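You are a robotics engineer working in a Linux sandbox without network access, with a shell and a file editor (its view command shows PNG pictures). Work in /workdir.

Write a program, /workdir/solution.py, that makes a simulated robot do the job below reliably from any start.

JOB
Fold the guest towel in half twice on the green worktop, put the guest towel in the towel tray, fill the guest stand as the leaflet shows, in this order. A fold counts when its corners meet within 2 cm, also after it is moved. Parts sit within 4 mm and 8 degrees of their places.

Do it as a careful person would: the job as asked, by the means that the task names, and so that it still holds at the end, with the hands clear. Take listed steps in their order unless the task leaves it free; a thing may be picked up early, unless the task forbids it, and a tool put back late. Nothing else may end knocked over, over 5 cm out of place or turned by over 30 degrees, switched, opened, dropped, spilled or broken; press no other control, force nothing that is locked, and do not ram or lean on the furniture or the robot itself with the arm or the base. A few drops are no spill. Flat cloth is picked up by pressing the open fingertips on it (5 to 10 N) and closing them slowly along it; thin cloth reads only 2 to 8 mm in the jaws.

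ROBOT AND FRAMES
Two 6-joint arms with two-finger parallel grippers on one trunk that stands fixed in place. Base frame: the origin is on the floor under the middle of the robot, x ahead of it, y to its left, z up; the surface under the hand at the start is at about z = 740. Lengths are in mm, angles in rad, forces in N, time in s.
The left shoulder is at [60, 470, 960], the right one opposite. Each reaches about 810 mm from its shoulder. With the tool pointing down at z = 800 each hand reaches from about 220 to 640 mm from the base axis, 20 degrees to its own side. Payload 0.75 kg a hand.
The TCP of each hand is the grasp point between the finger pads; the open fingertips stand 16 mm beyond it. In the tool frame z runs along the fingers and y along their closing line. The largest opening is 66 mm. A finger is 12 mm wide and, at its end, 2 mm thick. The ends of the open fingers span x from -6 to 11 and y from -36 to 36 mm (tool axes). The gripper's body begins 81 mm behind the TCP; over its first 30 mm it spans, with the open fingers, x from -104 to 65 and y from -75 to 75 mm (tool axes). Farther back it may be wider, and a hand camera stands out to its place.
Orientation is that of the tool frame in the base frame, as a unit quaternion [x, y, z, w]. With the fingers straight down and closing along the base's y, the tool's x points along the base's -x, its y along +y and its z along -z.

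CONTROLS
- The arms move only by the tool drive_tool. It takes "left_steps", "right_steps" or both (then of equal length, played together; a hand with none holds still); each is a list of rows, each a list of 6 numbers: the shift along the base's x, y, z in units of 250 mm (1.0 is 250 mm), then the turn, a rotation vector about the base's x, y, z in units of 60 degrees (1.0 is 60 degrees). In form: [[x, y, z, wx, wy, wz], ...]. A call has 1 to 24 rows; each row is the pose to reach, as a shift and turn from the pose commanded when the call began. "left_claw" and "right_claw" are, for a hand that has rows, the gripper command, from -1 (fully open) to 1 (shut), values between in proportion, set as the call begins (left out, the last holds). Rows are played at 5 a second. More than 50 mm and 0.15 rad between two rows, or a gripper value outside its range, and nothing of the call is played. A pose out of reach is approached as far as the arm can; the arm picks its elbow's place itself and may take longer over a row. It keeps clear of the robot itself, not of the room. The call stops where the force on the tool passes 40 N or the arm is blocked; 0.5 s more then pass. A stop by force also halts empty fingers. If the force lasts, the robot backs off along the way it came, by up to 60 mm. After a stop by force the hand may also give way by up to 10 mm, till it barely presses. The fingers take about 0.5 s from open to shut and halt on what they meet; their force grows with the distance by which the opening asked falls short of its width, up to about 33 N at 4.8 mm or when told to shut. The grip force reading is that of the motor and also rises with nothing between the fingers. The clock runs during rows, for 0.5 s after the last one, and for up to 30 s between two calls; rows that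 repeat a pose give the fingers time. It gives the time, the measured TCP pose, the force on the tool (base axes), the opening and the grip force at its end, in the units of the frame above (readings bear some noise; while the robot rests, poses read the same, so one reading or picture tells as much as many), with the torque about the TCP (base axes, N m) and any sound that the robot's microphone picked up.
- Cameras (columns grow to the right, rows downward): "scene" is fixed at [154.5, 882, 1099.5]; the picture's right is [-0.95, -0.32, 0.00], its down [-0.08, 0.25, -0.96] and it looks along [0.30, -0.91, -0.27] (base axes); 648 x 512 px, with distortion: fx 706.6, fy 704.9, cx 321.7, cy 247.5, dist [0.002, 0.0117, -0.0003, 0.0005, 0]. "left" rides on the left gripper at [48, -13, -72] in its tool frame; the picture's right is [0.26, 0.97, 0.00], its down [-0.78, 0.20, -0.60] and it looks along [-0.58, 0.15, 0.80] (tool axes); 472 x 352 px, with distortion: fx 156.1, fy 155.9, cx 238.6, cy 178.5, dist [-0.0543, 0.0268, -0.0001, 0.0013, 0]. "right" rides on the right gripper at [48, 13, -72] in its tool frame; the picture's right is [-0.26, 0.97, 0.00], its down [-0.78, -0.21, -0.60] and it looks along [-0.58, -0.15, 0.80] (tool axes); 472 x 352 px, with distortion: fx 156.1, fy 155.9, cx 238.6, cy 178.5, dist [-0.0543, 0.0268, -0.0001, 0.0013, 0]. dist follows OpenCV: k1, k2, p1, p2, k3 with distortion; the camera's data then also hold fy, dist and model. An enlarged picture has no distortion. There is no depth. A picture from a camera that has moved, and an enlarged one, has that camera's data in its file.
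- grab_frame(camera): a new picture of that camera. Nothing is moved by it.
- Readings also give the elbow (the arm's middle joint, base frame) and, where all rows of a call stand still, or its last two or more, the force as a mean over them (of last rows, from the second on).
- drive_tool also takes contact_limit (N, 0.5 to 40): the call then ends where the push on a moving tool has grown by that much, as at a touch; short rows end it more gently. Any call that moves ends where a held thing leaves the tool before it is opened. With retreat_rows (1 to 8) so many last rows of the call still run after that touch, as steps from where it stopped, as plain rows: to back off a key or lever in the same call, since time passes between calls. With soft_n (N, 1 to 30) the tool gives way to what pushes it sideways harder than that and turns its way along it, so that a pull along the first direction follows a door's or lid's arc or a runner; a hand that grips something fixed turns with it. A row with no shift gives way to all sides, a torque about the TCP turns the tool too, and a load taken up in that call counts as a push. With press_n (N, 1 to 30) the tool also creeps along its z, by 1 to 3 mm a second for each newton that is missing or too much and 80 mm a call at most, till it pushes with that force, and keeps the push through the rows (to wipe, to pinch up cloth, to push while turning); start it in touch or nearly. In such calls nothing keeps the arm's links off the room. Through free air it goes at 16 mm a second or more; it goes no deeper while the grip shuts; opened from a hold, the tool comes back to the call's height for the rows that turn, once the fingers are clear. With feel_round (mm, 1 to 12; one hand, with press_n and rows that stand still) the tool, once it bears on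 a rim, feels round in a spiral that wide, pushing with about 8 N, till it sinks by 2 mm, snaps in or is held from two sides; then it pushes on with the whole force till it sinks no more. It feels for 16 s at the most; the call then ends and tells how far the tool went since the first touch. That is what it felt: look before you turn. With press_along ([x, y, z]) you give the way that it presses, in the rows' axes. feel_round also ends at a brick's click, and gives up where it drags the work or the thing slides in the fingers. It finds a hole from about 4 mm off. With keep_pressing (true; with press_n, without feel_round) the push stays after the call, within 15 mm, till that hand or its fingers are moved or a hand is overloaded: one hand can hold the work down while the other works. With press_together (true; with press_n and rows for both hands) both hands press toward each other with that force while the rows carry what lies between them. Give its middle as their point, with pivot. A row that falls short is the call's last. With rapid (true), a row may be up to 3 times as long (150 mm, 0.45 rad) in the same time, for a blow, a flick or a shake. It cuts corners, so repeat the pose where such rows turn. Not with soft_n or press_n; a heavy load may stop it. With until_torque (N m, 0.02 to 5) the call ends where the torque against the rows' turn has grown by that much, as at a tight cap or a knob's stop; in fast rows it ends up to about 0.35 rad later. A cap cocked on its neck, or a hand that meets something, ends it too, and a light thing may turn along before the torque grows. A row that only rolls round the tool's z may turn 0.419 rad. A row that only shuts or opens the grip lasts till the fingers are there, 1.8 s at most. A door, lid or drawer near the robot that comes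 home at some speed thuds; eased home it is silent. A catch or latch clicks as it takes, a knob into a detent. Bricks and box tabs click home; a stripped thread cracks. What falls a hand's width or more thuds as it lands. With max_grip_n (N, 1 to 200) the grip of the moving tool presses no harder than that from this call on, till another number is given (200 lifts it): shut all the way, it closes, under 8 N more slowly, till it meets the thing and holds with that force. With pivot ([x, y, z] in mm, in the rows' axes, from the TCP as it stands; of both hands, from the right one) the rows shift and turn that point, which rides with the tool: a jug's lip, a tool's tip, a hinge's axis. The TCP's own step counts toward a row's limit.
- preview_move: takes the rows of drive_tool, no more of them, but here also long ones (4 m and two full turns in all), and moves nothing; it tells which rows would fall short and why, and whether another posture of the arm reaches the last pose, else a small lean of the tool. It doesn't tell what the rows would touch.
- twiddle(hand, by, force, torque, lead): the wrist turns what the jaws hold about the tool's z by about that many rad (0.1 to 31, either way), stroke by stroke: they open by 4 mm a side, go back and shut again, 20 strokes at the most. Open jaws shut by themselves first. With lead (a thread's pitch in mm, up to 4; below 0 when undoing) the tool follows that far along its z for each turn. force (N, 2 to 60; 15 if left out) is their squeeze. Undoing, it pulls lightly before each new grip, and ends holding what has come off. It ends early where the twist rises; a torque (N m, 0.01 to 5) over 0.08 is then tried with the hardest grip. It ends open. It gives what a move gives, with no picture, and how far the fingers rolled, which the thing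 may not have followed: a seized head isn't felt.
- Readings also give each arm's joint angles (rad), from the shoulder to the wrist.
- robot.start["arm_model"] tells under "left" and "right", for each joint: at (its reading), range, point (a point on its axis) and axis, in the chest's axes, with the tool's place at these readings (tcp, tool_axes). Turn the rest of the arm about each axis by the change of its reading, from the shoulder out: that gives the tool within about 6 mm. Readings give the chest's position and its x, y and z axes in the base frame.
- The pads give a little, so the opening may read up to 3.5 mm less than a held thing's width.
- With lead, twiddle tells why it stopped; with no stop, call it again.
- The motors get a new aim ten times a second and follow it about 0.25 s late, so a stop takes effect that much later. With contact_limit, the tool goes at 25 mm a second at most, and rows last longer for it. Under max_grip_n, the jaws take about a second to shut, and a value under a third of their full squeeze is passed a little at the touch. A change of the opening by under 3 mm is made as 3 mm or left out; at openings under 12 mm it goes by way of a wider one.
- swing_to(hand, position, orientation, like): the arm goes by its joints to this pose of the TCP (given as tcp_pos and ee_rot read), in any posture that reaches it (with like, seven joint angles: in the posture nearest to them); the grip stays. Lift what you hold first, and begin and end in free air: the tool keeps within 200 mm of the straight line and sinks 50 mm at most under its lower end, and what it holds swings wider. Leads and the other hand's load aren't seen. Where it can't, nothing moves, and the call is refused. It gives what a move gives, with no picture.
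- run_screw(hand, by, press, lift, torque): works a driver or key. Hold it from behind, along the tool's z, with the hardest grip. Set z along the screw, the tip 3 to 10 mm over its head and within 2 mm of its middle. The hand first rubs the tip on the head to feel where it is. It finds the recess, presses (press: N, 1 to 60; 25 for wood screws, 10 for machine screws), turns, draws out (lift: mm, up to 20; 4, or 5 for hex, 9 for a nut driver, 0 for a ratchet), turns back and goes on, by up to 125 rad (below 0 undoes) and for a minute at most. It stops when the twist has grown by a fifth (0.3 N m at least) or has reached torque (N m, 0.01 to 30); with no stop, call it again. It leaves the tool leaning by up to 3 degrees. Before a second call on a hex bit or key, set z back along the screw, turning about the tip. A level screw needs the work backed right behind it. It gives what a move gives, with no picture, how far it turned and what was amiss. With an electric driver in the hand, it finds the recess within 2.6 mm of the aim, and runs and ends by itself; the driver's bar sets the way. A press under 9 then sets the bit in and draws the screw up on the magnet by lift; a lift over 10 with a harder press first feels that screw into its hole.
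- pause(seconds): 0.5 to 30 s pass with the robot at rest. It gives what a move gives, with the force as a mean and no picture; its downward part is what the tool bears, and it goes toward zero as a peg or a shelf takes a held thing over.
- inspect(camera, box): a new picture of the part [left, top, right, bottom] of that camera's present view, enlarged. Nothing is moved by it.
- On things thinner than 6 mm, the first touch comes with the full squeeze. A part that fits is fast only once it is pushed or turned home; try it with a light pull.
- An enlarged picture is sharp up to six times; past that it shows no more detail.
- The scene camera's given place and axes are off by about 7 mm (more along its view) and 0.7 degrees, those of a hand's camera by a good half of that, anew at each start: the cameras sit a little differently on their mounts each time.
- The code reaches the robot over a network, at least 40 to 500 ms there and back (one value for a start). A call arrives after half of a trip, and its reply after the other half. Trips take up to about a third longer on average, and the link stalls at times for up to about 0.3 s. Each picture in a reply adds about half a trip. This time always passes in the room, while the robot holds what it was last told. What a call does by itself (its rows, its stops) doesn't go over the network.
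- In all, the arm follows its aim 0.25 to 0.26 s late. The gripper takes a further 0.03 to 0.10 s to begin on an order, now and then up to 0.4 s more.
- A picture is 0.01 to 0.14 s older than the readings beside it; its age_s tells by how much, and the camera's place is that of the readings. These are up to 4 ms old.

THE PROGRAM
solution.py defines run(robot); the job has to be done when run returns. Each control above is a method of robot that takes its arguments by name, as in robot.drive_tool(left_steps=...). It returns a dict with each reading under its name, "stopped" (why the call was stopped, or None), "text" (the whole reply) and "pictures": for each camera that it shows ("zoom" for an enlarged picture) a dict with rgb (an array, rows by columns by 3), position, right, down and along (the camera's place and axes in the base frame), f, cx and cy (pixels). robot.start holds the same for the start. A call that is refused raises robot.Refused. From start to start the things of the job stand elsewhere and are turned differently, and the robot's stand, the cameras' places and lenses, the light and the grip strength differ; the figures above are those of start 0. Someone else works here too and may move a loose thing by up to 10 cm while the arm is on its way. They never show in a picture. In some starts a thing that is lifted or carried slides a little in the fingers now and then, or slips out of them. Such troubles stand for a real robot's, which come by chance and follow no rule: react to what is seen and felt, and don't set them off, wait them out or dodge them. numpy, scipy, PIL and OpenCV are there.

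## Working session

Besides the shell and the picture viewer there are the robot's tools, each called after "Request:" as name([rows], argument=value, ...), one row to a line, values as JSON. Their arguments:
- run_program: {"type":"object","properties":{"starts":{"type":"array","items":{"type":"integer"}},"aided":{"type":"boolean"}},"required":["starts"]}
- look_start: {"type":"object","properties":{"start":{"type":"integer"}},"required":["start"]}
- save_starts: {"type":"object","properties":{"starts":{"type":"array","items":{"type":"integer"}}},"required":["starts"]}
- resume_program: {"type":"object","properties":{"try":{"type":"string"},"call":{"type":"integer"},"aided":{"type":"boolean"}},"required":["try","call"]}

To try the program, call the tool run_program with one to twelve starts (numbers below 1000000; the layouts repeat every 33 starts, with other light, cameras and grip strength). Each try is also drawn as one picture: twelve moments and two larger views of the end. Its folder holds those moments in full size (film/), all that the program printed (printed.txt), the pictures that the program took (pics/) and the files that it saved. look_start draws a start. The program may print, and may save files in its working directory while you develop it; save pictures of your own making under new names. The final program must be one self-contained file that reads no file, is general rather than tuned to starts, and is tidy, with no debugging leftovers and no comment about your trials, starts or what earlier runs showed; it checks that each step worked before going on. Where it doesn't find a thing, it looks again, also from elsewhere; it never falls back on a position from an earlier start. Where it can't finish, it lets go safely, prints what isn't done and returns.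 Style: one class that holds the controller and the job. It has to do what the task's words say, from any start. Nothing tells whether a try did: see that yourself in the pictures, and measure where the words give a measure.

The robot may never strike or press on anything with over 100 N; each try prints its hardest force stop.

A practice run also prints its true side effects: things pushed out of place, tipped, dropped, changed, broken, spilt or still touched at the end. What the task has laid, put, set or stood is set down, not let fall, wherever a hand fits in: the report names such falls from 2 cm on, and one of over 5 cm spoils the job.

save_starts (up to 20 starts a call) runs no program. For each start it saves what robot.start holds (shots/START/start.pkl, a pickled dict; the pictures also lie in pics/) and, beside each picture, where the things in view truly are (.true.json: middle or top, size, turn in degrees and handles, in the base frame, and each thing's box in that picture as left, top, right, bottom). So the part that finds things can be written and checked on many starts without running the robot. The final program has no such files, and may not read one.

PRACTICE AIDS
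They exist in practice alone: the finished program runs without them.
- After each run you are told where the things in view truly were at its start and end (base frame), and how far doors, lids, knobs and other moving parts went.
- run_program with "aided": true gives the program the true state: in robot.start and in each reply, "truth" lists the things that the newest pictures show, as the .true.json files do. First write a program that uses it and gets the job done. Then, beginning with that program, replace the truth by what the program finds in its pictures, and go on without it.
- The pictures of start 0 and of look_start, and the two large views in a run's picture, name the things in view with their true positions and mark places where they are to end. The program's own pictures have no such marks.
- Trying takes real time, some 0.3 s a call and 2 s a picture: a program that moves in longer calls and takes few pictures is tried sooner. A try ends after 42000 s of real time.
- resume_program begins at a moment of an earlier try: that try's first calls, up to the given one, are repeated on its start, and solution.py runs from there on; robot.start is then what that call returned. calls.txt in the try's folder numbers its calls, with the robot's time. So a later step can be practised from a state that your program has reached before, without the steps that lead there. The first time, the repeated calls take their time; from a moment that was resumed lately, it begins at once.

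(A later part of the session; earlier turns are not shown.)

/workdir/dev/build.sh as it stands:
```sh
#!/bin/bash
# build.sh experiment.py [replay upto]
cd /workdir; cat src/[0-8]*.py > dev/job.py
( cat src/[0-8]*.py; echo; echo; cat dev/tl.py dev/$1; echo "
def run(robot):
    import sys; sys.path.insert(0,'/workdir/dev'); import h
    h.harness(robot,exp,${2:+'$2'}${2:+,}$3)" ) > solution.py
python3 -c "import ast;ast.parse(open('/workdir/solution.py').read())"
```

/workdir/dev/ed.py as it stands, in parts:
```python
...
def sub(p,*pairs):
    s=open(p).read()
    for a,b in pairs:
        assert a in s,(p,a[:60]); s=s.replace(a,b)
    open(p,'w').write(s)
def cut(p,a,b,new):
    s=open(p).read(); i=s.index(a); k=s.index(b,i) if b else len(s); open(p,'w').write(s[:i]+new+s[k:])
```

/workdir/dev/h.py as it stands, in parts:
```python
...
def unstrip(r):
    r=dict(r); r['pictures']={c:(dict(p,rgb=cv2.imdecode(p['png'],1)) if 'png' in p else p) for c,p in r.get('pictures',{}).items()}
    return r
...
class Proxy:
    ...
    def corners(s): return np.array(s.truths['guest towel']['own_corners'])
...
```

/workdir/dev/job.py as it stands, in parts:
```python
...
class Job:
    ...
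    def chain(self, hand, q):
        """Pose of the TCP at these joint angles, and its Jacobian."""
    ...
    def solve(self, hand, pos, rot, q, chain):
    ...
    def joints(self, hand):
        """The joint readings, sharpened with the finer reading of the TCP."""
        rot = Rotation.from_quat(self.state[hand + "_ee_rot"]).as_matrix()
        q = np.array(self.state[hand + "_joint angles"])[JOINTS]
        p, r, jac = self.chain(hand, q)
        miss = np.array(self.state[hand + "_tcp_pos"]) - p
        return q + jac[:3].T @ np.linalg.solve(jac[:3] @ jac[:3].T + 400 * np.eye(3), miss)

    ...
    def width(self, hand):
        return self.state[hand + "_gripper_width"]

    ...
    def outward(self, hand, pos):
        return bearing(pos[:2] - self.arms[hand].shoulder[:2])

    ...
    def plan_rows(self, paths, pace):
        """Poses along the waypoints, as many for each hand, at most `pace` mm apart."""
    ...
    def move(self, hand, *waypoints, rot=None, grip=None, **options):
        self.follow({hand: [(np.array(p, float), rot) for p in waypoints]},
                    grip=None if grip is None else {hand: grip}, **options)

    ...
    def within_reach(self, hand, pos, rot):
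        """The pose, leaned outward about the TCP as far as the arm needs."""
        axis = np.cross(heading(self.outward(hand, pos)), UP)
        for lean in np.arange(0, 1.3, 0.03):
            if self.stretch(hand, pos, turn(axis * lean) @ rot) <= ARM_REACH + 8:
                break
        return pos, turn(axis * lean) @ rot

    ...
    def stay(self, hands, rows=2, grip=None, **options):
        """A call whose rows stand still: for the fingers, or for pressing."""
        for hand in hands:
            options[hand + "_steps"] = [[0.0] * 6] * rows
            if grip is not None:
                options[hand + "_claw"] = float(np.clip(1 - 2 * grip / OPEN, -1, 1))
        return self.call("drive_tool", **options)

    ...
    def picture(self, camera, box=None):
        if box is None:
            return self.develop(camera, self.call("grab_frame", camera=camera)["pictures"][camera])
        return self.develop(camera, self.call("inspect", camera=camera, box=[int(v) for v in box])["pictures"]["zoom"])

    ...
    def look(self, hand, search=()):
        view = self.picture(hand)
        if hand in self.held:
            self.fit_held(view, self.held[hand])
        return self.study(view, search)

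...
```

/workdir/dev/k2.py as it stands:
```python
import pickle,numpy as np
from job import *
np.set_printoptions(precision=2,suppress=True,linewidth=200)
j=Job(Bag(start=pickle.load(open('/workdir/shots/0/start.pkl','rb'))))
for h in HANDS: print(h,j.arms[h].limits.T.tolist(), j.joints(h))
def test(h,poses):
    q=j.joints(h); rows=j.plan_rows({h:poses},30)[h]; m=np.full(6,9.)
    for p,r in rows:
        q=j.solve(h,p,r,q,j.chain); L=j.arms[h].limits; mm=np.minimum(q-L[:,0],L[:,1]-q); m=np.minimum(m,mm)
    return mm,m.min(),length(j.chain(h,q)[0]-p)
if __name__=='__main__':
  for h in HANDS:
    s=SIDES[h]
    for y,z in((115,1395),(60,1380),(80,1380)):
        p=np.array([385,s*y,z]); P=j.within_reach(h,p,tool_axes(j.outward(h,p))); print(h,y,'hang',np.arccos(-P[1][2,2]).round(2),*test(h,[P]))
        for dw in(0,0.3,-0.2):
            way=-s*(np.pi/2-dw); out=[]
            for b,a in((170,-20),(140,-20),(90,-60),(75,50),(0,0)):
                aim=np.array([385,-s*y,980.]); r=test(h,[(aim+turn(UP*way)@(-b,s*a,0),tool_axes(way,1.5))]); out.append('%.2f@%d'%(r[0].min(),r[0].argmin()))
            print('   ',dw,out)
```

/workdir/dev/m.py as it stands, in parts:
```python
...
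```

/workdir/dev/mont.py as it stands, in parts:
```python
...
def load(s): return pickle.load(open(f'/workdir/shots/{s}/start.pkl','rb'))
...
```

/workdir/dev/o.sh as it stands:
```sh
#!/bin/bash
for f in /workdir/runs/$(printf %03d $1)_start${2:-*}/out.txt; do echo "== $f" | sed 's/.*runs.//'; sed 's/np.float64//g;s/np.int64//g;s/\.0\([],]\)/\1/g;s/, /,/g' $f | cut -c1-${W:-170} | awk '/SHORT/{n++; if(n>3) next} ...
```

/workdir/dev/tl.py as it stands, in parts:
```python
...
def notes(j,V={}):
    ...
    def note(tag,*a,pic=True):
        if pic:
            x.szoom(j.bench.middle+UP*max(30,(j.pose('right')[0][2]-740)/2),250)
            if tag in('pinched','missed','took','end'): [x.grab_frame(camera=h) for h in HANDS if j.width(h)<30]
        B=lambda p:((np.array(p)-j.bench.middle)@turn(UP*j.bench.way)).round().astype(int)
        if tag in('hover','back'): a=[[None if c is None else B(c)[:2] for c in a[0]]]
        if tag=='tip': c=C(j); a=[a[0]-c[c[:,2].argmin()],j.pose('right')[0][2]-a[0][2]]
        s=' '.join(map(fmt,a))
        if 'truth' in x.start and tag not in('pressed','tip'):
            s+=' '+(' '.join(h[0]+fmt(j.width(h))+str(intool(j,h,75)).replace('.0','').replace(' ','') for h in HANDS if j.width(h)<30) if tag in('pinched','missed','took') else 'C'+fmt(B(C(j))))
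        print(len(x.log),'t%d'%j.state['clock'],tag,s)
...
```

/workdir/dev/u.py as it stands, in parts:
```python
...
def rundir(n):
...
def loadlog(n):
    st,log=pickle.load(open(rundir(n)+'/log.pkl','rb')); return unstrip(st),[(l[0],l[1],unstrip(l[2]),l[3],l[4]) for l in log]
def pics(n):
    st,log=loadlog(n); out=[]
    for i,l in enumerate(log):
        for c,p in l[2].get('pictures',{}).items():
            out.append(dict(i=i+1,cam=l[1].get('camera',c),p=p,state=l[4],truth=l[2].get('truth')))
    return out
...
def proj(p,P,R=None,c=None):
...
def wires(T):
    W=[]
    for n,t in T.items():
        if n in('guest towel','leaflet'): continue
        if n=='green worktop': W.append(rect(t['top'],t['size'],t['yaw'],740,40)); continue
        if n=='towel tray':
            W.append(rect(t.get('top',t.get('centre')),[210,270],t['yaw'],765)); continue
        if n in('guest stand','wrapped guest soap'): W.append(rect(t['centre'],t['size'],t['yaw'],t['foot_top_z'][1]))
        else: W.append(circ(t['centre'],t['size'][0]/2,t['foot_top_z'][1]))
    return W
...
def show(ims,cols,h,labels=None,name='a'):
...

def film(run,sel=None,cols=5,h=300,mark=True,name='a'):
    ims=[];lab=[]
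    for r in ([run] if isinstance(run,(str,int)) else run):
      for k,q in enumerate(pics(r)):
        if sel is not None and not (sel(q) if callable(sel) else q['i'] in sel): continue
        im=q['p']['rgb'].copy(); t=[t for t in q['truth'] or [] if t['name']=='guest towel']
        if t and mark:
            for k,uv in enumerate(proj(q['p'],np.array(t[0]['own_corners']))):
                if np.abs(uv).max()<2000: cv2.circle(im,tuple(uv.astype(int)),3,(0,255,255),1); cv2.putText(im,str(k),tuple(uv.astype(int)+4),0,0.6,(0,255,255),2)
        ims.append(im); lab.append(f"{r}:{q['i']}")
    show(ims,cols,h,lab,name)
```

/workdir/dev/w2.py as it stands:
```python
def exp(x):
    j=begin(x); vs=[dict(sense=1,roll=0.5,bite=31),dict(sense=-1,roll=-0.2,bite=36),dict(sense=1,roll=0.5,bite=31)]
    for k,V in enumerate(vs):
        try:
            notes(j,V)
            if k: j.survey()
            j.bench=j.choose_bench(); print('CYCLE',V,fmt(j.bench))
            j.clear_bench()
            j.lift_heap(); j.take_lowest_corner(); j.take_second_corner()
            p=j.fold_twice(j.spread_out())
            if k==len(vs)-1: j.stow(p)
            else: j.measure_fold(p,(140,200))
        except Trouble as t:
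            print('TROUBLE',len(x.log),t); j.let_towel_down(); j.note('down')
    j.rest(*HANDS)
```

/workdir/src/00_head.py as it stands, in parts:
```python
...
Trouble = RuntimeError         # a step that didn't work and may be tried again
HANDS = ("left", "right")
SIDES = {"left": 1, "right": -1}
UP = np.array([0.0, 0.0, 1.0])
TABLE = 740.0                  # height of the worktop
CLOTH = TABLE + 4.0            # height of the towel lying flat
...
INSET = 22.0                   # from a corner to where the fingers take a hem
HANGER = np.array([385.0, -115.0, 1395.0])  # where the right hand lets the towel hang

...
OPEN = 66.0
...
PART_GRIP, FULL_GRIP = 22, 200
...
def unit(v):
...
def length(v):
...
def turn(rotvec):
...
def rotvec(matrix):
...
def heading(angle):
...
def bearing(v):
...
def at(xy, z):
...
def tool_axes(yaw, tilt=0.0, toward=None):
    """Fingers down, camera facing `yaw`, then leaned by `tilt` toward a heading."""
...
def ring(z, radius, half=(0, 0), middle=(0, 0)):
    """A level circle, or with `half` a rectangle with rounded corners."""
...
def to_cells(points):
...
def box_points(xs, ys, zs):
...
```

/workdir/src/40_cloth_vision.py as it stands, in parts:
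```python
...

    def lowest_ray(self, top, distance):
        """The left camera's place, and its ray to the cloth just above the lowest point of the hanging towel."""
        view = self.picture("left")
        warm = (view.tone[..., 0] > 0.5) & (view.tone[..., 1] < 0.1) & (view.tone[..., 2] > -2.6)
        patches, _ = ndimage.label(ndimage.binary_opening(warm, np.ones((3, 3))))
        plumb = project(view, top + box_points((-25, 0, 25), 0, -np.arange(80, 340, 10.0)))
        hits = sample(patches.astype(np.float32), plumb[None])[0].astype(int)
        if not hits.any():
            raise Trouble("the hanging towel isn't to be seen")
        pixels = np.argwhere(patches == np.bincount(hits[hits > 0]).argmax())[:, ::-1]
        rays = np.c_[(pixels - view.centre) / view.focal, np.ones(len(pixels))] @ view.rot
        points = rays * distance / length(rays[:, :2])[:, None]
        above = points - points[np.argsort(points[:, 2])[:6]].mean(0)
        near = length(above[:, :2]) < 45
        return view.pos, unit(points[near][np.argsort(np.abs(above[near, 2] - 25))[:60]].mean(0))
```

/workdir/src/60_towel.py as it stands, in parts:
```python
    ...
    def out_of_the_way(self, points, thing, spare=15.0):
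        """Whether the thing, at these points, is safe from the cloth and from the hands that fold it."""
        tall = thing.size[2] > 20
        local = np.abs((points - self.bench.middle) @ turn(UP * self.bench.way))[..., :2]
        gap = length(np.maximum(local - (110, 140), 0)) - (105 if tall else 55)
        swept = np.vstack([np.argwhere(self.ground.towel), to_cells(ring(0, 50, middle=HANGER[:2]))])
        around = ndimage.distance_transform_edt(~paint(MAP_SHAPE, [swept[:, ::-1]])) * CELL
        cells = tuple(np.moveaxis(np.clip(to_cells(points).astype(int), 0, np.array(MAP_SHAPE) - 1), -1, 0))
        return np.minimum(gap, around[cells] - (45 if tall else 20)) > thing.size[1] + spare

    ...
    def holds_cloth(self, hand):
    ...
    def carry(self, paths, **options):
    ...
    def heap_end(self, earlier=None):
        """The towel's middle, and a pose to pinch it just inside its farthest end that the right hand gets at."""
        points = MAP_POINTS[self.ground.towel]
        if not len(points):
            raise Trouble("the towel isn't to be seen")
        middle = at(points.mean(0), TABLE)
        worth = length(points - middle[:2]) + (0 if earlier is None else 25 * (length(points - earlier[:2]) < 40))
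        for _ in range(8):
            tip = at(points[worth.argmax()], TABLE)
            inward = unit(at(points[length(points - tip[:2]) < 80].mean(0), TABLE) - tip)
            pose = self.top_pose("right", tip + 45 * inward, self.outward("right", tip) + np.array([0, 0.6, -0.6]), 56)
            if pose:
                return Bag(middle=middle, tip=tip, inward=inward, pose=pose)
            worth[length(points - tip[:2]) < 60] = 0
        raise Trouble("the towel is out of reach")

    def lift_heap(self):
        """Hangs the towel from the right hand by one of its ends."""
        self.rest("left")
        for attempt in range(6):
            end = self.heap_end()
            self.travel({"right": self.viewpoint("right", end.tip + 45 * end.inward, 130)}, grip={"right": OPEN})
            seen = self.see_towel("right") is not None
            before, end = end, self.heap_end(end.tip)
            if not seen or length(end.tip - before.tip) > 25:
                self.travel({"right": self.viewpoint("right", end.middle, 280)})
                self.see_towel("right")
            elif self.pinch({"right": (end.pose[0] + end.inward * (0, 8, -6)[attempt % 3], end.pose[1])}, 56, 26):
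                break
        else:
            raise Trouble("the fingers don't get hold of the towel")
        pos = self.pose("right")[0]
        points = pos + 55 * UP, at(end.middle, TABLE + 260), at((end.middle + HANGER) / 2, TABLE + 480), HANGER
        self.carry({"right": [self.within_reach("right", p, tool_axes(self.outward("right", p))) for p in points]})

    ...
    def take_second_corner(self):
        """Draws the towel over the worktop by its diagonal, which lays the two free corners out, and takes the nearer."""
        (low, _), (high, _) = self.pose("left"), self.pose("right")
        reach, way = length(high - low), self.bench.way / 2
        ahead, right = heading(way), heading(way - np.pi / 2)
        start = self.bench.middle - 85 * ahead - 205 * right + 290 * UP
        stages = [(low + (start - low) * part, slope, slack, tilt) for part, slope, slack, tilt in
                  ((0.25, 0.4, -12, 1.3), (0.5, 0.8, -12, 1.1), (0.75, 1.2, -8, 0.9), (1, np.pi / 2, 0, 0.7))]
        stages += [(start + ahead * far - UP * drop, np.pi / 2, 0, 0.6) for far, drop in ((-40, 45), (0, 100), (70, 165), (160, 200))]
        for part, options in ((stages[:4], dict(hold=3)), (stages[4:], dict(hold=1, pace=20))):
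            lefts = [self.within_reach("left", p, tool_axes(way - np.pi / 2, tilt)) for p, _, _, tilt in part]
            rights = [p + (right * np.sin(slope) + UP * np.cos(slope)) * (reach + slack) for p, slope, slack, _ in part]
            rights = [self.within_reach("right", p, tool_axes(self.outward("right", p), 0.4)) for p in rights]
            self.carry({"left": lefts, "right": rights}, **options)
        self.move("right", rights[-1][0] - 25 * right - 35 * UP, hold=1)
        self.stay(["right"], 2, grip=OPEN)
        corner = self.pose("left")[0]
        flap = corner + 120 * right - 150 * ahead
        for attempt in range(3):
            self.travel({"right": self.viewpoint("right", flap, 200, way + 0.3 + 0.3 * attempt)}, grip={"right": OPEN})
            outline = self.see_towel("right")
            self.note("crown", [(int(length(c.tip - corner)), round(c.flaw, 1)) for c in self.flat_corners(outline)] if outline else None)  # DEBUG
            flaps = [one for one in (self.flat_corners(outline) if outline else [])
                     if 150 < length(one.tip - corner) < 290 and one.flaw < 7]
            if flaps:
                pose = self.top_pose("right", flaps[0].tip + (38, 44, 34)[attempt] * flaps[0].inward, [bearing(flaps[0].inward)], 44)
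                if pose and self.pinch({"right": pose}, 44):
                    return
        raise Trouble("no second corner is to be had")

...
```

```bash
cd /workdir/dev; cat > e.py <<'E'
from ed import *
sub('00_head.py',('HANGER = np.array([385.0, -115.0, 1395.0])  # where the right hand lets the towel hang','HANGERS = {hand: np.array([385.0, 80.0 * side, 1385.0]) for hand, side in SIDES.items()}  # where it is let hang'),
('SIDES = {"left": 1, "right": -1}\n','SIDES = {"left": 1, "right": -1}\nOTHER = {"left": "right", "right": "left"}\n'))
sub('40_cloth_vision.py',('def lowest_ray(self, top, distance):','def lowest_ray(self, hand, top, distance):'),("The left camera's place","The camera's place"),
('view = self.picture("left")','view = self.picture(hand)'),('box_points((-25, 0, 25), 0, -np.arange(80, 340, 10.0))','box_points(np.arange(-50, 51, 10), 0, -np.arange(20, 340, 10.0))'))
cut('60_towel.py','        pos = self.pose("right")[0]\n        points = pos + 55','        corner = self.pose("left")[0]','''        pos, hanger = self.pose("right")[0], HANGERS["right"]
        points = pos + 55 * UP, at(end.middle, TABLE + 260), at((end.middle + hanger) / 2, TABLE + 480), hanger
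        self.carry({"right": [self.hanging_pose("right", point) for point in points]})

    def hanging_pose(self, hand, pos, tilt=0.3):
        return self.within_reach(hand, pos, tool_axes(self.outward(hand, pos), tilt))

    def take_lowest_point(self, hand):
        """Takes the lowest point of the hanging towel, from the side and from below. Returns how far down it was."""
        def pose(back, aside, up, tilt=1.5):
            return aim + turn(UP * way) @ (-back, aside * SIDES[hand], up), tool_axes(way, tilt)

        def sight(back, aside, up):
            self.follow({hand: [pose(back, aside, up)]}, hold=4, grip={hand: OPEN}, max_grip_n=FULL_GRIP)
            return self.lowest_ray(hand, self.pose(holder)[0], np.hypot(back + 72, aside))

        holder = OTHER[hand]
        for attempt in range(4):
            way, aim = -SIDES[hand] * (np.pi / 2 + 0.2 * (attempt % 2)), at(HANGERS[holder], TABLE + 240)
            self.follow({hand: [pose(210, 30, 30, 1.5 if attempt else 0.8)]}, grip={hand: OPEN}, pace=40)
            for _ in range(5):
                origin, ray = sight(170, -15, 0)
                point = origin + ray * 242 / length(ray[:2])
                if point[2] < aim[2] + 45:
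                    break
                self.carry({holder: [self.hanging_pose(holder, self.pose(holder)[0] - UP * min(point[2] - aim[2], 110), 0.8)]})
            aim, information = point, 0.15 * np.eye(3) - 0.145 * np.outer(ray, ray)
            pull = information @ aim
            for station in ((100, -60, 5), (75, 50, 8)):
                if abs(aim[2] - TABLE - 250) > 100 or length((aim - HANGERS[holder])[:2]) > 150:
                    raise Trouble("the towel's lowest point isn't to be made out")
                origin, ray = sight(*station)
                across = np.eye(3) - np.outer(ray, ray)
                information, pull = information + across, pull + across @ origin
                aim += np.clip(np.linalg.solve(information, pull) - aim, -70, 70) * (1, 1, 0.9)
                self.note("tip", aim, pic=None)  # DEBUG
            self.follow({hand: [pose(45, 0, -15), pose(2, 0, -15), pose(-3 * attempt, 0, 11 + 3 * attempt)]}, pace=18, hold=1)
            self.stay([hand], 3, grip=0)
            self.note("took", length(self.pose(holder)[0] - self.pose(hand)[0]))  # DEBUG
            if not self.holds_cloth(holder):
                raise Trouble("the towel slipped out")
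            if self.holds_cloth(hand):
                return length(self.pose(holder)[0] - self.pose(hand)[0])
        raise Trouble("the fingers miss the hanging towel")

    def draw_apart(self, low, goal, toward, slope, axes):
        """Takes the lower hand to a goal while the upper one swings down round it by `slope`, toward a heading."""
        poses = {hand: self.pose(hand) for hand in (low, OTHER[low])}
        reach = max(length(poses["left"][0] - poses["right"][0]) - 10, 85)
        paths = {hand: [] for hand in poses}
        for part in np.linspace(0.2, 1, 5):
            first = poses[low][0] + (goal - poses[low][0]) * part
            second = first + (heading(toward) * np.sin(slope * part) + UP * np.cos(slope * part)) * reach
            for (hand, (_, rot)), pos in zip(poses.items(), (first, second)):
                paths[hand].append(self.within_reach(hand, pos, turn(rotvec(axes[hand] @ rot.T) * part) @ rot))
        self.carry(paths, hold=3)

    def take_diagonal(self):
        """Passes the towel from hand to hand by its lowest point till it hangs at full length, by opposite corners.

        Returns the lower hand.
        """
        for hand in HANDS * 5:
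            if self.take_lowest_point(hand) > 392 and self.width("left") < 7:
                return hand
            side, holder = SIDES[hand], OTHER[hand]
            self.draw_apart(hand, HANGERS[hand], -side * np.pi / 2, 2.3,
                            {hand: tool_axes(-side * 1.05, 1.2), holder: tool_axes(side * 1.3, 0.9)})
            self.stay([holder], 3, grip=OPEN)
            self.note("passed")  # DEBUG
        raise Trouble("the towel doesn't fall open")

    def take_second_corner(self, low):
        """Draws the towel over the worktop by its diagonal, which lays the two free corners out, and takes the nearer."""
        def place(hand, far, high):
            return self.bench.middle + ahead * far + UP * high + right * ((hand == "right") * reach - 205)

        reach, way = length(self.pose("left")[0] - self.pose("right")[0]), self.bench.way / 2
        ahead, right = heading(way), heading(way - np.pi / 2)
        axes = {"left": tool_axes(way - np.pi / 2, 0.6), "right": tool_axes(way + 1.1, 0.4)}
        self.draw_apart(low, place(low, -85, 290), way - SIDES[low] * np.pi / 2, np.pi / 2, axes)
        self.carry({hand: [self.within_reach(hand, place(hand, *stage), axes[hand])
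                           for stage in ((-125, 245), (-85, 190), (-15, 125), (75, 90))] for hand in HANDS}, hold=1, pace=20)
        self.move("right", place("right", 75, 60) - 25 * right, hold=1)
        self.stay(["right"], 2, grip=OPEN)
''')
sub('60_towel.py',('to_cells(ring(0, 50, middle=HANGER[:2]))','to_cells(ring(0, 50, (0, HANGERS["left"][1]), (HANGERS["left"][0], 0)))'),
('[bearing(flaps[0].inward)], 44)','\n                                     bearing(flaps[0].inward) + np.array([0, 0.3, -0.3, 0.6, -0.6, 0.9, -0.9]), 44)'),
('worth = length(points - middle[:2]) + (0','worth = length(points - middle[:2] + (25, 0)) + (0'),
("just inside its farthest end that","just inside the end that sticks out most and that"))
E
python3 e.py; sed -i 's/j.lift_heap(); j.take_lowest_corner(); j.take_second_corner()/j.lift_heap(); j.take_second_corner(j.take_diagonal())/' w1.py w2.py
sed -i "s/j.pose('right')\[0\]\[2\]-a\[0\]\[2\]\]/max(j.pose(h)[0][2] for h in HANDS)-a[0][2]]/; s/(j.pose('right')\[0\]\[2\]-740)\/2),250)/(max(j.pose(h)[0][2] for h in HANDS)-740)*0.6),270)/" tl.py
./build.sh w2.py; cat > k3.py <<'E'
from k2 import *
Q={h:j.joints(h) for h in HANDS}
j.joints=lambda h:Q[h]
def follow(paths,**k):
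    for h,rows in j.plan_rows(paths,25).items():
        m=np.full(6,9.); big=0; miss=0
        for p,r in rows:
            q=j.solve(h,p,r,Q[h],j.chain); big=max(big,np.abs(q-Q[h]).max()); Q[h]=q; L=j.arms[h].limits; m=np.minimum(m,np.minimum(q-L[:,0],L[:,1]-q)); miss=max(miss,length(j.chain(h,q)[0]-p))
        if m.min()<0.3 or big>0.35 or miss>2: print('   ',h,'margin %.2f@%d step %.2f miss %.0f'%(m.min(),m.argmin(),big,miss),p,q)
j.follow=j.carry=follow; j.stay=lambda *a,**k:0; j.note=lambda t,*a,**k:t=='tip' or print(t,*a); j.width=lambda h:3
D=iter([]);
def ray(h,top,d):
    p,r=j.pose(h); o=p+r@[48,-13*SIDES[h],-72]; return o,unit(top-UP*j.d-o)
j.lowest_ray=ray
tl=j.take_lowest_point
def t(h): j.d=next(D); return tl(h)
j.take_lowest_point=t
class Stop(Exception): pass
def tr(*a,**k): raise Stop
j.travel=tr
for ds in([100,160,250,420],[300,385,440]):
  for b in(Bag(middle=np.array([444,-140,740.]),way=0.7),Bag(middle=np.array([500,20,740.]),way=0.3)):
    D=iter(ds); j.bench=b; print('==',ds,b)
    follow({'right':[j.hanging_pose('right',HANGERS['right'])],'left':[(np.array([290,430,1000.]),tool_axes(0,0.1))]})
    try: j.take_second_corner(j.take_diagonal())
    except Stop: pass
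E
python3 k3.py
```

```text
left [[-3.05433, -1.81514, 0.03491, -3.05433, -1.8326, -3.05433], [3.05433, 1.22173, 3.10669, 3.05433, 2.19911, 3.05433]] [ 0.93  0.42  1.21 -0.    1.53  0.93]
right [[-3.05433, -1.81514, 0.03491, -3.05433, -1.8326, -3.05433], [3.05433, 1.22173, 3.10669, 3.05433, 2.19911, 3.05433]] [0.88 0.15 1.39 0.   1.62 0.88]
== [100, 160, 250, 420] namespace(middle=array([ 444., -140.,  740.]), way=0.7)
took 89.06512596383725
passed
took 149.07381355799828
passed
took 239.07865986949304
passed
took 409.0557042603962
== [100, 160, 250, 420] namespace(middle=array([500.,  20., 740.]), way=0.3)
took 89.06507835432784
passed
took 149.0738135580131
passed
took 239.07865986949304
passed
took 409.05570426039657
    right margin 0.29@1 step 0.18 miss 0 [ 604.65 -170.56  830.  ] [ 0.41  0.93  0.89  0.34  1.06 -0.97]
    right margin 0.21@1 step 0.04 miss 0 [ 600.92 -145.84  800.  ] [ 0.45  1.01  0.85  0.33  1.02 -0.94]
== [300, 385, 440] namespace(middle=array([ 444., -140.,  740.]), way=0.7)
    right margin 0.30@1 step 0.12 miss 0 [ 385.  -80. 1385.] [ 0.88  0.13  0.7   0.    1.08 -0.  ]
took 289.0651791162963
passed
took 374.0721331496475
passed
took 429.04383213669803
== [300, 385, 440] namespace(middle=array([500.,  20., 740.]), way=0.3)
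took 289.06517972518
passed
took 374.0721331496473
passed
took 429.0438321366988
    right margin 0.24@1 step 0.04 miss 0 [ 603.9 -165.6  800. ] [ 0.42  0.98  0.9   0.35  1.01 -0.98]
```

```bash
cd /workdir/dev; sed -i 's/bite=31/bite=26/g' w2.py; ./build.sh w2.py; cat > t.sh <<'E'
#!/bin/bash
W=400 N=999 ./o.sh $1 $2 | grep -Ev "${X:-PLAN|sunk|t[0-9]+ (pressed|tip|edge|hover|back|hang|end|passed|down|pinched) }" | sed -E '/crown|dump/s/ C\[.*//; s/^CYCLE.*\} \{/CYCLE {/' | cut -c1-${W:-130}
E
cat >> u.py <<'E'

def many(sel,cols=5,h=290,mark=True,crop=None):
    """sel: list of (run, calls or regex on out.txt notes[, offsets])"""
    import re
    ims=[];lab=[]
    for r,s,*o in sel:
        if isinstance(s,str): s=[int(k)+d for k in re.findall(r'(\d+) t\d+ (?:%s)'%s,open(rundir(r)+'/out.txt').read()) for d in (o[0] if o else [0])]
        st,log=pickle.load(open(rundir(r)+'/log.pkl','rb'))
        for i in s:
            rep=unstrip(log[i-1][2])
            for p in rep['pictures'].values():
                im=p['rgb'].copy(); t=[t for t in rep.get('truth') or [] if t['name']=='guest towel']
                if t and mark:
                    for k,uv in enumerate(proj(p,np.array(t[0]['own_corners']))):
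                        if np.abs(uv).max()<2000: cv2.circle(im,tuple(uv.astype(int)),3,(0,255,255),1); cv2.putText(im,str(k),tuple(uv.astype(int)+4),0,0.6,(0,255,255),2)
                if crop and im.shape[1]==472: im=im[crop[1]:crop[3],crop[0]:crop[2]]
                ims.append(im); lab.append(f'{r}:{i}')
    show(ims,cols,h,lab)
E
python3 -c "
from u import *
many([('32_1',[216,217,218,228,229,232,233,234,238,239,240])],4,330,False,(80,20,400,260))"
```

```text
(no output)
```

View /workdir/view/a.png

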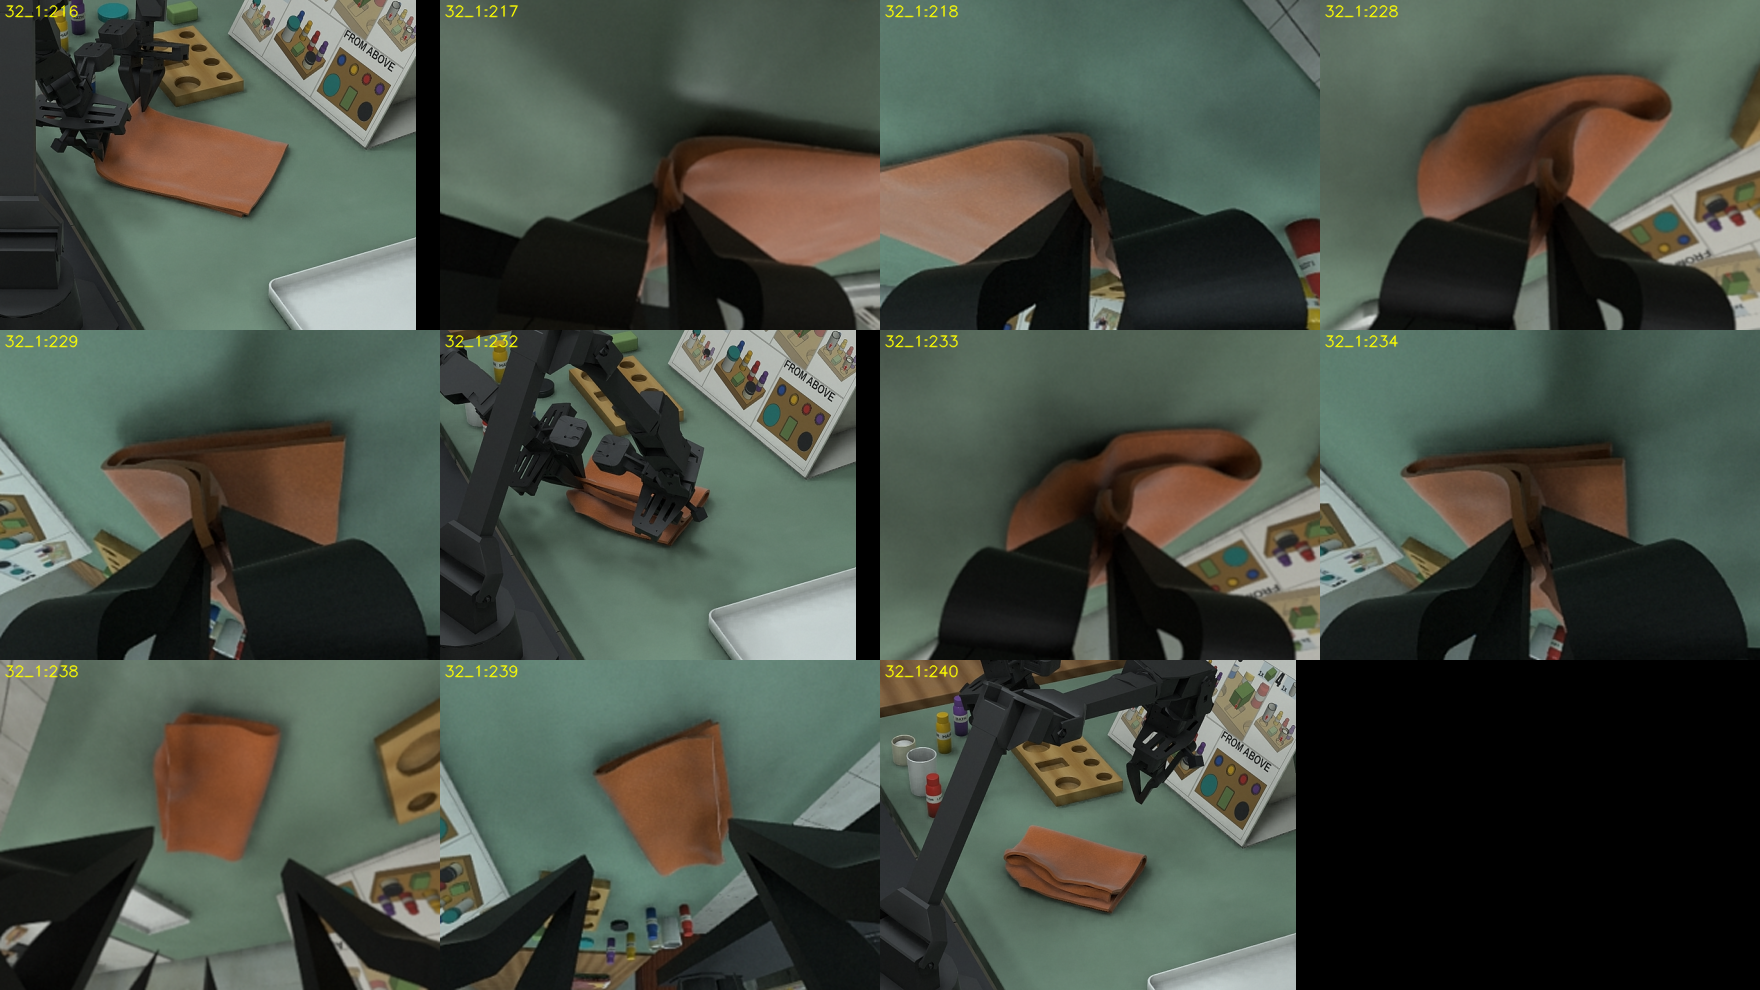

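```bash
cd /workdir/dev; sed -i 's/vs=\[.*/vs=[dict(sense=-1,roll=-0.2,bite=38),dict(sense=-1,roll=-0.4,bite=38),dict(sense=-1,roll=-0.2,bite=38)]/' w2.py; ./build.sh w2.py
```

```text
(no output)
```

Request:
run_program(starts=[27,9,11,16,20,22], aided=true)

```text
start 27: the program ran to its end; ended at 720 s after 512 calls; force stops 0; side effects: none; picture: runs/033_start27/film.png
truly, at the start (base frame, mm): guest towel middle [418.0, -149.0, 764.0], its own corners [[341.0, -111.0, 743.0], [392.0, -206.0, 743.0], [522.0, -256.0, 743.0], [354.0, -103.0, 791.0]], 23% lying open; green worktop top [578.0, -87.0, 740.0], turned -96.0 degrees; towel tray top [472.0, -442.0, 744.0], turned -108.0 degrees; cotton pot middle [620.0, 466.0, 761.0], turned -72.0 degrees; guest tumbler middle [345.0, 269.0, 776.0], turned -156.0 degrees; wrapped guest soap middle [559.0, 4.0, 754.0], turned -57.0 degrees; blue miniature middle [352.0, 169.0, 777.0], turned -125.0 degrees; yellow miniature middle [459.0, 312.0, 777.0], turned 4.0 degrees; red miniature middle [436.0, 197.0, 777.0], turned -157.0 degrees; purple miniature middle [382.0, 356.0, 777.0], turned -27.0 degrees; pot lid middle [518.0, 115.0, 747.0], turned 161.0 degrees; tumbler cover middle [619.0, 89.0, 747.0], turned 135.0 degrees; guest stand middle [553.0, 262.0, 751.0], turned -96.0 degrees
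truly, at the end (base frame, mm): guest towel middle [414.0, -80.0, 747.0], its own corners [[277.0, -15.0, 762.0], [431.0, -236.0, 754.0], [417.0, -241.0, 743.0], [295.0, 5.0, 743.0]], 49% lying open; green worktop top [578.0, -87.0, 740.0], turned -96.0 degrees; towel tray top [472.0, -442.0, 744.0], turned -108.0 degrees; cotton pot middle [620.0, 466.0, 761.0], turned -72.0 degrees; guest tumbler middle [345.0, 269.0, 776.0], turned -156.0 degrees; wrapped guest soap middle [343.0, 428.0, 754.0], turned -96.0 degrees; blue miniature middle [297.0, 206.0, 777.0], turned -150.0 degrees; yellow miniature middle [459.0, 312.0, 777.0], turned 4.0 degrees; red miniature middle [426.0, 253.0, 777.0], turned -140.0 degrees; purple miniature middle [382.0, 356.0, 777.0], turned -27.0 degrees; pot lid middle [297.0, 350.0, 747.0], turned 172.0 degrees; tumbler cover middle [619.0, 89.0, 747.0], turned 135.0 degrees; towel tray middle [472.0, -442.0, 752.0], turned -108.0 degrees; guest stand middle [553.0, 262.0, 751.0], turned -96.0 degrees

start 9: the program ran to its end; ended at 531 s after 372 calls; force stops 0; side effects: none; picture: runs/033_start9/film.png
truly, at the start (base frame, mm): guest towel middle [425.0, -11.0, 763.0], its own corners [[348.0, -53.0, 743.0], [455.0, -65.0, 743.0], [570.0, 9.0, 743.0], [355.0, -37.0, 795.0]], 23% lying open; green worktop top [599.0, 62.0, 740.0], turned -85.0 degrees; cotton pot middle [483.0, 235.0, 761.0], turned -11.0 degrees; guest tumbler middle [287.0, 378.0, 776.0], turned 170.0 degrees; wrapped guest soap middle [588.0, 115.0, 754.0], turned -43.0 degrees; blue miniature middle [361.0, 644.0, 777.0], turned -116.0 degrees; yellow miniature middle [417.0, 362.0, 777.0], turned 41.0 degrees; red miniature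 middle [298.0, 447.0, 777.0], turned -108.0 degrees; purple miniature middle [384.0, 115.0, 777.0], turned 126.0 degrees; pot lid middle [387.0, 234.0, 747.0], turned 164.0 degrees; tumbler cover middle [290.0, 261.0, 747.0], turned -11.0 degrees; guest stand middle [510.0, 401.0, 751.0], turned -85.0 degrees; leaflet middle [727.0, 257.0, 873.0], turned -84.0 degrees; towel tray middle [599.0, -330.0, 752.0], turned -94.0 degrees
truly, at the end (base frame, mm): guest towel middle [497.0, 38.0, 753.0], its own corners [[579.0, -73.0, 752.0], [466.0, 110.0, 776.0], [500.0, -36.0, 743.0], [400.0, -116.0, 744.0]], 41% lying open; green worktop top [599.0, 62.0, 740.0], turned -85.0 degrees; towel tray top [599.0, -330.0, 744.0], turned -94.0 degrees; cotton pot middle [362.0, 489.0, 761.0], turned -21.0 degrees; guest tumbler middle [287.0, 378.0, 776.0], turned 170.0 degrees; wrapped guest soap middle [620.0, 551.0, 754.0], turned -85.0 degrees; blue miniature middle [361.0, 644.0, 777.0], turned -116.0 degrees; yellow miniature middle [417.0, 362.0, 777.0], turned 41.0 degrees; red miniature middle [298.0, 447.0, 777.0], turned -108.0 degrees; purple miniature middle [364.0, 408.0, 777.0], turned 173.0 degrees; pot lid middle [387.0, 234.0, 747.0], turned 164.0 degrees; tumbler cover middle [290.0, 261.0, 747.0], turned -11.0 degrees; guest stand middle [510.0, 401.0, 751.0], turned -85.0 degrees; towel tray middle [599.0, -330.0, 752.0], turned -94.0 degrees

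start 11: the program ran to its end; ended at 618 s after 409 calls; force stops 1, the hardest at 40 N; side effects: none; picture: runs/033_start11/film.png
truly, at the start (base frame, mm): guest towel middle [455.0, -232.0, 763.0], its own corners [[379.0, -270.0, 743.0], [483.0, -289.0, 743.0], [603.0, -215.0, 743.0], [380.0, -254.0, 790.0]], 23% lying open; green worktop top [581.0, -127.0, 740.0], turned -86.0 degrees; towel tray top [491.0, -546.0, 744.0], turned -70.0 degrees; cotton pot middle [451.0, 58.0, 761.0], turned -103.0 degrees; guest tumbler middle [285.0, 246.0, 776.0], turned -112.0 degrees; wrapped guest soap middle [535.0, -4.0, 754.0], turned -176.0 degrees; blue miniature middle [374.0, 165.0, 777.0], turned 96.0 degrees; yellow miniature middle [301.0, 129.0, 777.0], turned 121.0 degrees; red miniature middle [329.0, 373.0, 777.0], turned 120.0 degrees; purple miniature middle [585.0, 258.0, 777.0], turned -4.0 degrees; pot lid middle [312.0, -13.0, 747.0], turned 48.0 degrees; tumbler cover middle [436.0, -48.0, 747.0], turned -152.0 degrees; guest stand middle [496.0, 212.0, 751.0], turned -86.0 degrees; towel tray middle [491.0, -546.0, 752.0], turned -70.0 degrees
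truly, at the end (base frame, mm): guest towel middle [363.0, -151.0, 757.0], its own corners [[403.0, -295.0, 752.0], [289.0, -61.0, 749.0], [446.0, -95.0, 743.0], [388.0, -237.0, 742.0]], 28% lying open; green worktop top [581.0, -127.0, 740.0], turned -86.0 degrees; towel tray top [491.0, -546.0, 744.0], turned -70.0 degrees; cotton pot middle [506.0, 380.0, 761.0], turned -39.0 degrees; guest tumbler middle [285.0, 246.0, 776.0], turned -112.0 degrees; wrapped guest soap middle [263.0, 159.0, 754.0], turned -86.0 degrees; blue miniature middle [375.0, 270.0, 777.0], turned 84.0 degrees; yellow miniature middle [360.0, 205.0, 777.0], turned 156.0 degrees; red miniature middle [329.0, 373.0, 777.0], turned 120.0 degrees; purple miniature middle [585.0, 258.0, 777.0], turned -4.0 degrees; pot lid middle [247.0, 63.0, 747.0], turned 103.0 degrees; tumbler cover middle [617.0, 347.0, 747.0], turned -157.0 degrees; towel tray middle [491.0, -546.0, 752.0], turned -70.0 degrees; guest stand middle [496.0, 212.0, 751.0], turned -86.0 degrees

start 16: the program ran to its end; ended at 539 s after 289 calls; force stops 0; side effects: none; picture: runs/033_start16/film.png
truly, at the start (base frame, mm): guest towel middle [438.0, -134.0, 763.0], its own corners [[367.0, -145.0, 743.0], [453.0, -197.0, 743.0], [588.0, -155.0, 743.0], [362.0, -130.0, 798.0]], 24% lying open; green worktop top [596.0, -40.0, 740.0], turned -85.0 degrees; towel tray top [528.0, -316.0, 744.0], turned -61.0 degrees; cotton pot middle [272.0, 243.0, 761.0], turned 170.0 degrees; guest tumbler middle [397.0, 102.0, 776.0], turned -1.0 degrees; wrapped guest soap middle [470.0, 88.0, 754.0], turned 9.0 degrees; blue miniature middle [424.0, 459.0, 777.0], turned -171.0 degrees; yellow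 miniature middle [419.0, 510.0, 777.0], turned -125.0 degrees; red miniature middle [356.0, 329.0, 777.0], turned 113.0 degrees; purple miniature middle [587.0, 69.0, 777.0], turned -65.0 degrees; pot lid middle [381.0, 173.0, 747.0], turned 91.0 degrees; tumbler cover middle [326.0, -32.0, 747.0], turned 53.0 degrees; guest stand middle [506.0, 299.0, 751.0], turned -85.0 degrees
truly, at the end (base frame, mm): guest towel middle [497.0, -65.0, 754.0], its own corners [[336.0, -30.0, 743.0], [449.0, -154.0, 743.0], [509.0, 59.0, 744.0], [498.0, 17.0, 750.0]], 43% lying open; green worktop top [596.0, -40.0, 740.0], turned -85.0 degrees; towel tray top [528.0, -316.0, 744.0], turned -61.0 degrees; cotton pot middle [272.0, 243.0, 761.0], turned 170.0 degrees; guest tumbler middle [266.0, 331.0, 776.0], turned 1.0 degrees; wrapped guest soap middle [314.0, 411.0, 754.0], turned 94.0 degrees; blue miniature middle [424.0, 459.0, 777.0], turned -171.0 degrees; yellow miniature middle [419.0, 510.0, 777.0], turned -125.0 degrees; red miniature middle [356.0, 329.0, 777.0], turned 113.0 degrees; pot lid middle [281.0, 490.0, 747.0], turned -9.0 degrees; guest stand middle [506.0, 299.0, 751.0], turned -85.0 degrees; towel tray middle [528.0, -316.0, 752.0], turned -61.0 degrees

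start 20: the program ran to its end; ended at 699 s after 490 calls; force stops 0; side effects: none; picture: runs/033_start20/film.png
truly, at the start (base frame, mm): guest towel middle [469.0, -204.0, 764.0], its own corners [[388.0, -224.0, 743.0], [489.0, -262.0, 743.0], [616.0, -225.0, 743.0], [389.0, -213.0, 785.0]], 24% lying open; green worktop top [620.0, -96.0, 740.0], turned -88.0 degrees; towel tray top [458.0, -529.0, 744.0], turned -60.0 degrees; cotton pot middle [438.0, 123.0, 761.0], turned 90.0 degrees; guest tumbler middle [415.0, 489.0, 776.0], turned 128.0 degrees; wrapped guest soap middle [497.0, -18.0, 754.0], turned 111.0 degrees; blue miniature middle [581.0, 95.0, 777.0], turned 58.0 degrees; yellow miniature middle [301.0, 198.0, 777.0], turned 155.0 degrees; red miniature middle [587.0, -28.0, 777.0], turned 24.0 degrees; purple miniature middle [507.0, 394.0, 777.0], turned -176.0 degrees; pot lid middle [313.0, -21.0, 747.0], turned -16.0 degrees; tumbler cover middle [395.0, 7.0, 747.0], turned -88.0 degrees; guest stand middle [546.0, 247.0, 751.0], turned -88.0 degrees
truly, at the end (base frame, mm): guest towel middle [467.0, -93.0, 750.0], its own corners [[530.0, -215.0, 743.0], [343.0, -14.0, 743.0], [353.0, -14.0, 753.0], [544.0, -214.0, 754.0]], 41% lying open; green worktop top [620.0, -96.0, 740.0], turned -88.0 degrees; towel tray top [458.0, -529.0, 744.0], turned -60.0 degrees; cotton pot middle [425.0, 379.0, 761.0], turned 107.0 degrees; guest tumbler middle [415.0, 489.0, 776.0], turned 128.0 degrees; wrapped guest soap middle [523.0, 474.0, 754.0], turned 92.0 degrees; red miniature middle [599.0, -389.0, 777.0], turned 27.0 degrees; purple miniature middle [507.0, 394.0, 777.0], turned -176.0 degrees; tumbler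 cover middle [281.0, 346.0, 747.0], turned -108.0 degrees; towel tray middle [458.0, -529.0, 752.0], turned -60.0 degrees; guest stand middle [546.0, 247.0, 751.0], turned -88.0 degrees

start 22: the program ran to its end; ended at 640 s after 412 calls; force stops 0; side effects: none; picture: runs/033_start22/film.png
truly, at the start (base frame, mm): guest towel middle [554.0, -132.0, 763.0], its own corners [[465.0, -115.0, 743.0], [542.0, -193.0, 743.0], [678.0, -213.0, 743.0], [486.0, -97.0, 793.0]], 23% lying open; green worktop top [624.0, -76.0, 740.0], turned -92.0 degrees; towel tray top [551.0, -359.0, 744.0], turned -106.0 degrees; cotton pot middle [370.0, 375.0, 761.0], turned -173.0 degrees; guest tumbler middle [583.0, 463.0, 776.0], turned -114.0 degrees; wrapped guest soap middle [379.0, -13.0, 754.0], turned 127.0 degrees; blue miniature middle [562.0, 58.0, 777.0], turned 40.0 degrees; yellow miniature middle [436.0, 280.0, 777.0], turned -137.0 degrees; red miniature middle [442.0, 355.0, 777.0], turned 14.0 degrees; purple miniature middle [303.0, 103.0, 777.0], turned 53.0 degrees; pot lid middle [411.0, 156.0, 747.0], turned 170.0 degrees; tumbler cover middle [312.0, 211.0, 747.0], turned -9.0 degrees; guest stand middle [574.0, 271.0, 751.0], turned -92.0 degrees; towel tray middle [551.0, -359.0, 752.0], turned -106.0 degrees
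truly, at the end (base frame, mm): guest towel middle [505.0, -20.0, 755.0], its own corners [[465.0, 76.0, 743.0], [575.0, -148.0, 743.0], [364.0, -151.0, 751.0], [455.0, 74.0, 743.0]], 35% lying open; green worktop top [624.0, -76.0, 740.0], turned -92.0 degrees; towel tray top [551.0, -359.0, 744.0], turned -106.0 degrees; cotton pot middle [370.0, 375.0, 761.0], turned -173.0 degrees; guest tumbler middle [583.0, 463.0, 776.0], turned -114.0 degrees; wrapped guest soap middle [315.0, 447.0, 754.0], turned 88.0 degrees; blue miniature middle [476.0, 418.0, 777.0], turned 49.0 degrees; yellow miniature middle [436.0, 280.0, 777.0], turned -137.0 degrees; red miniature middle [442.0, 355.0, 777.0], turned 14.0 degrees; purple miniature middle [316.0, 322.0, 777.0], turned 114.0 degrees; pot lid middle [413.0, 464.0, 747.0], turned 165.0 degrees; tumbler cover middle [312.0, 211.0, 747.0], turned -9.0 degrees; towel tray middle [551.0, -359.0, 752.0], turned -106.0 degrees; guest stand middle [574.0, 271.0, 751.0], turned -92.0 degrees
```

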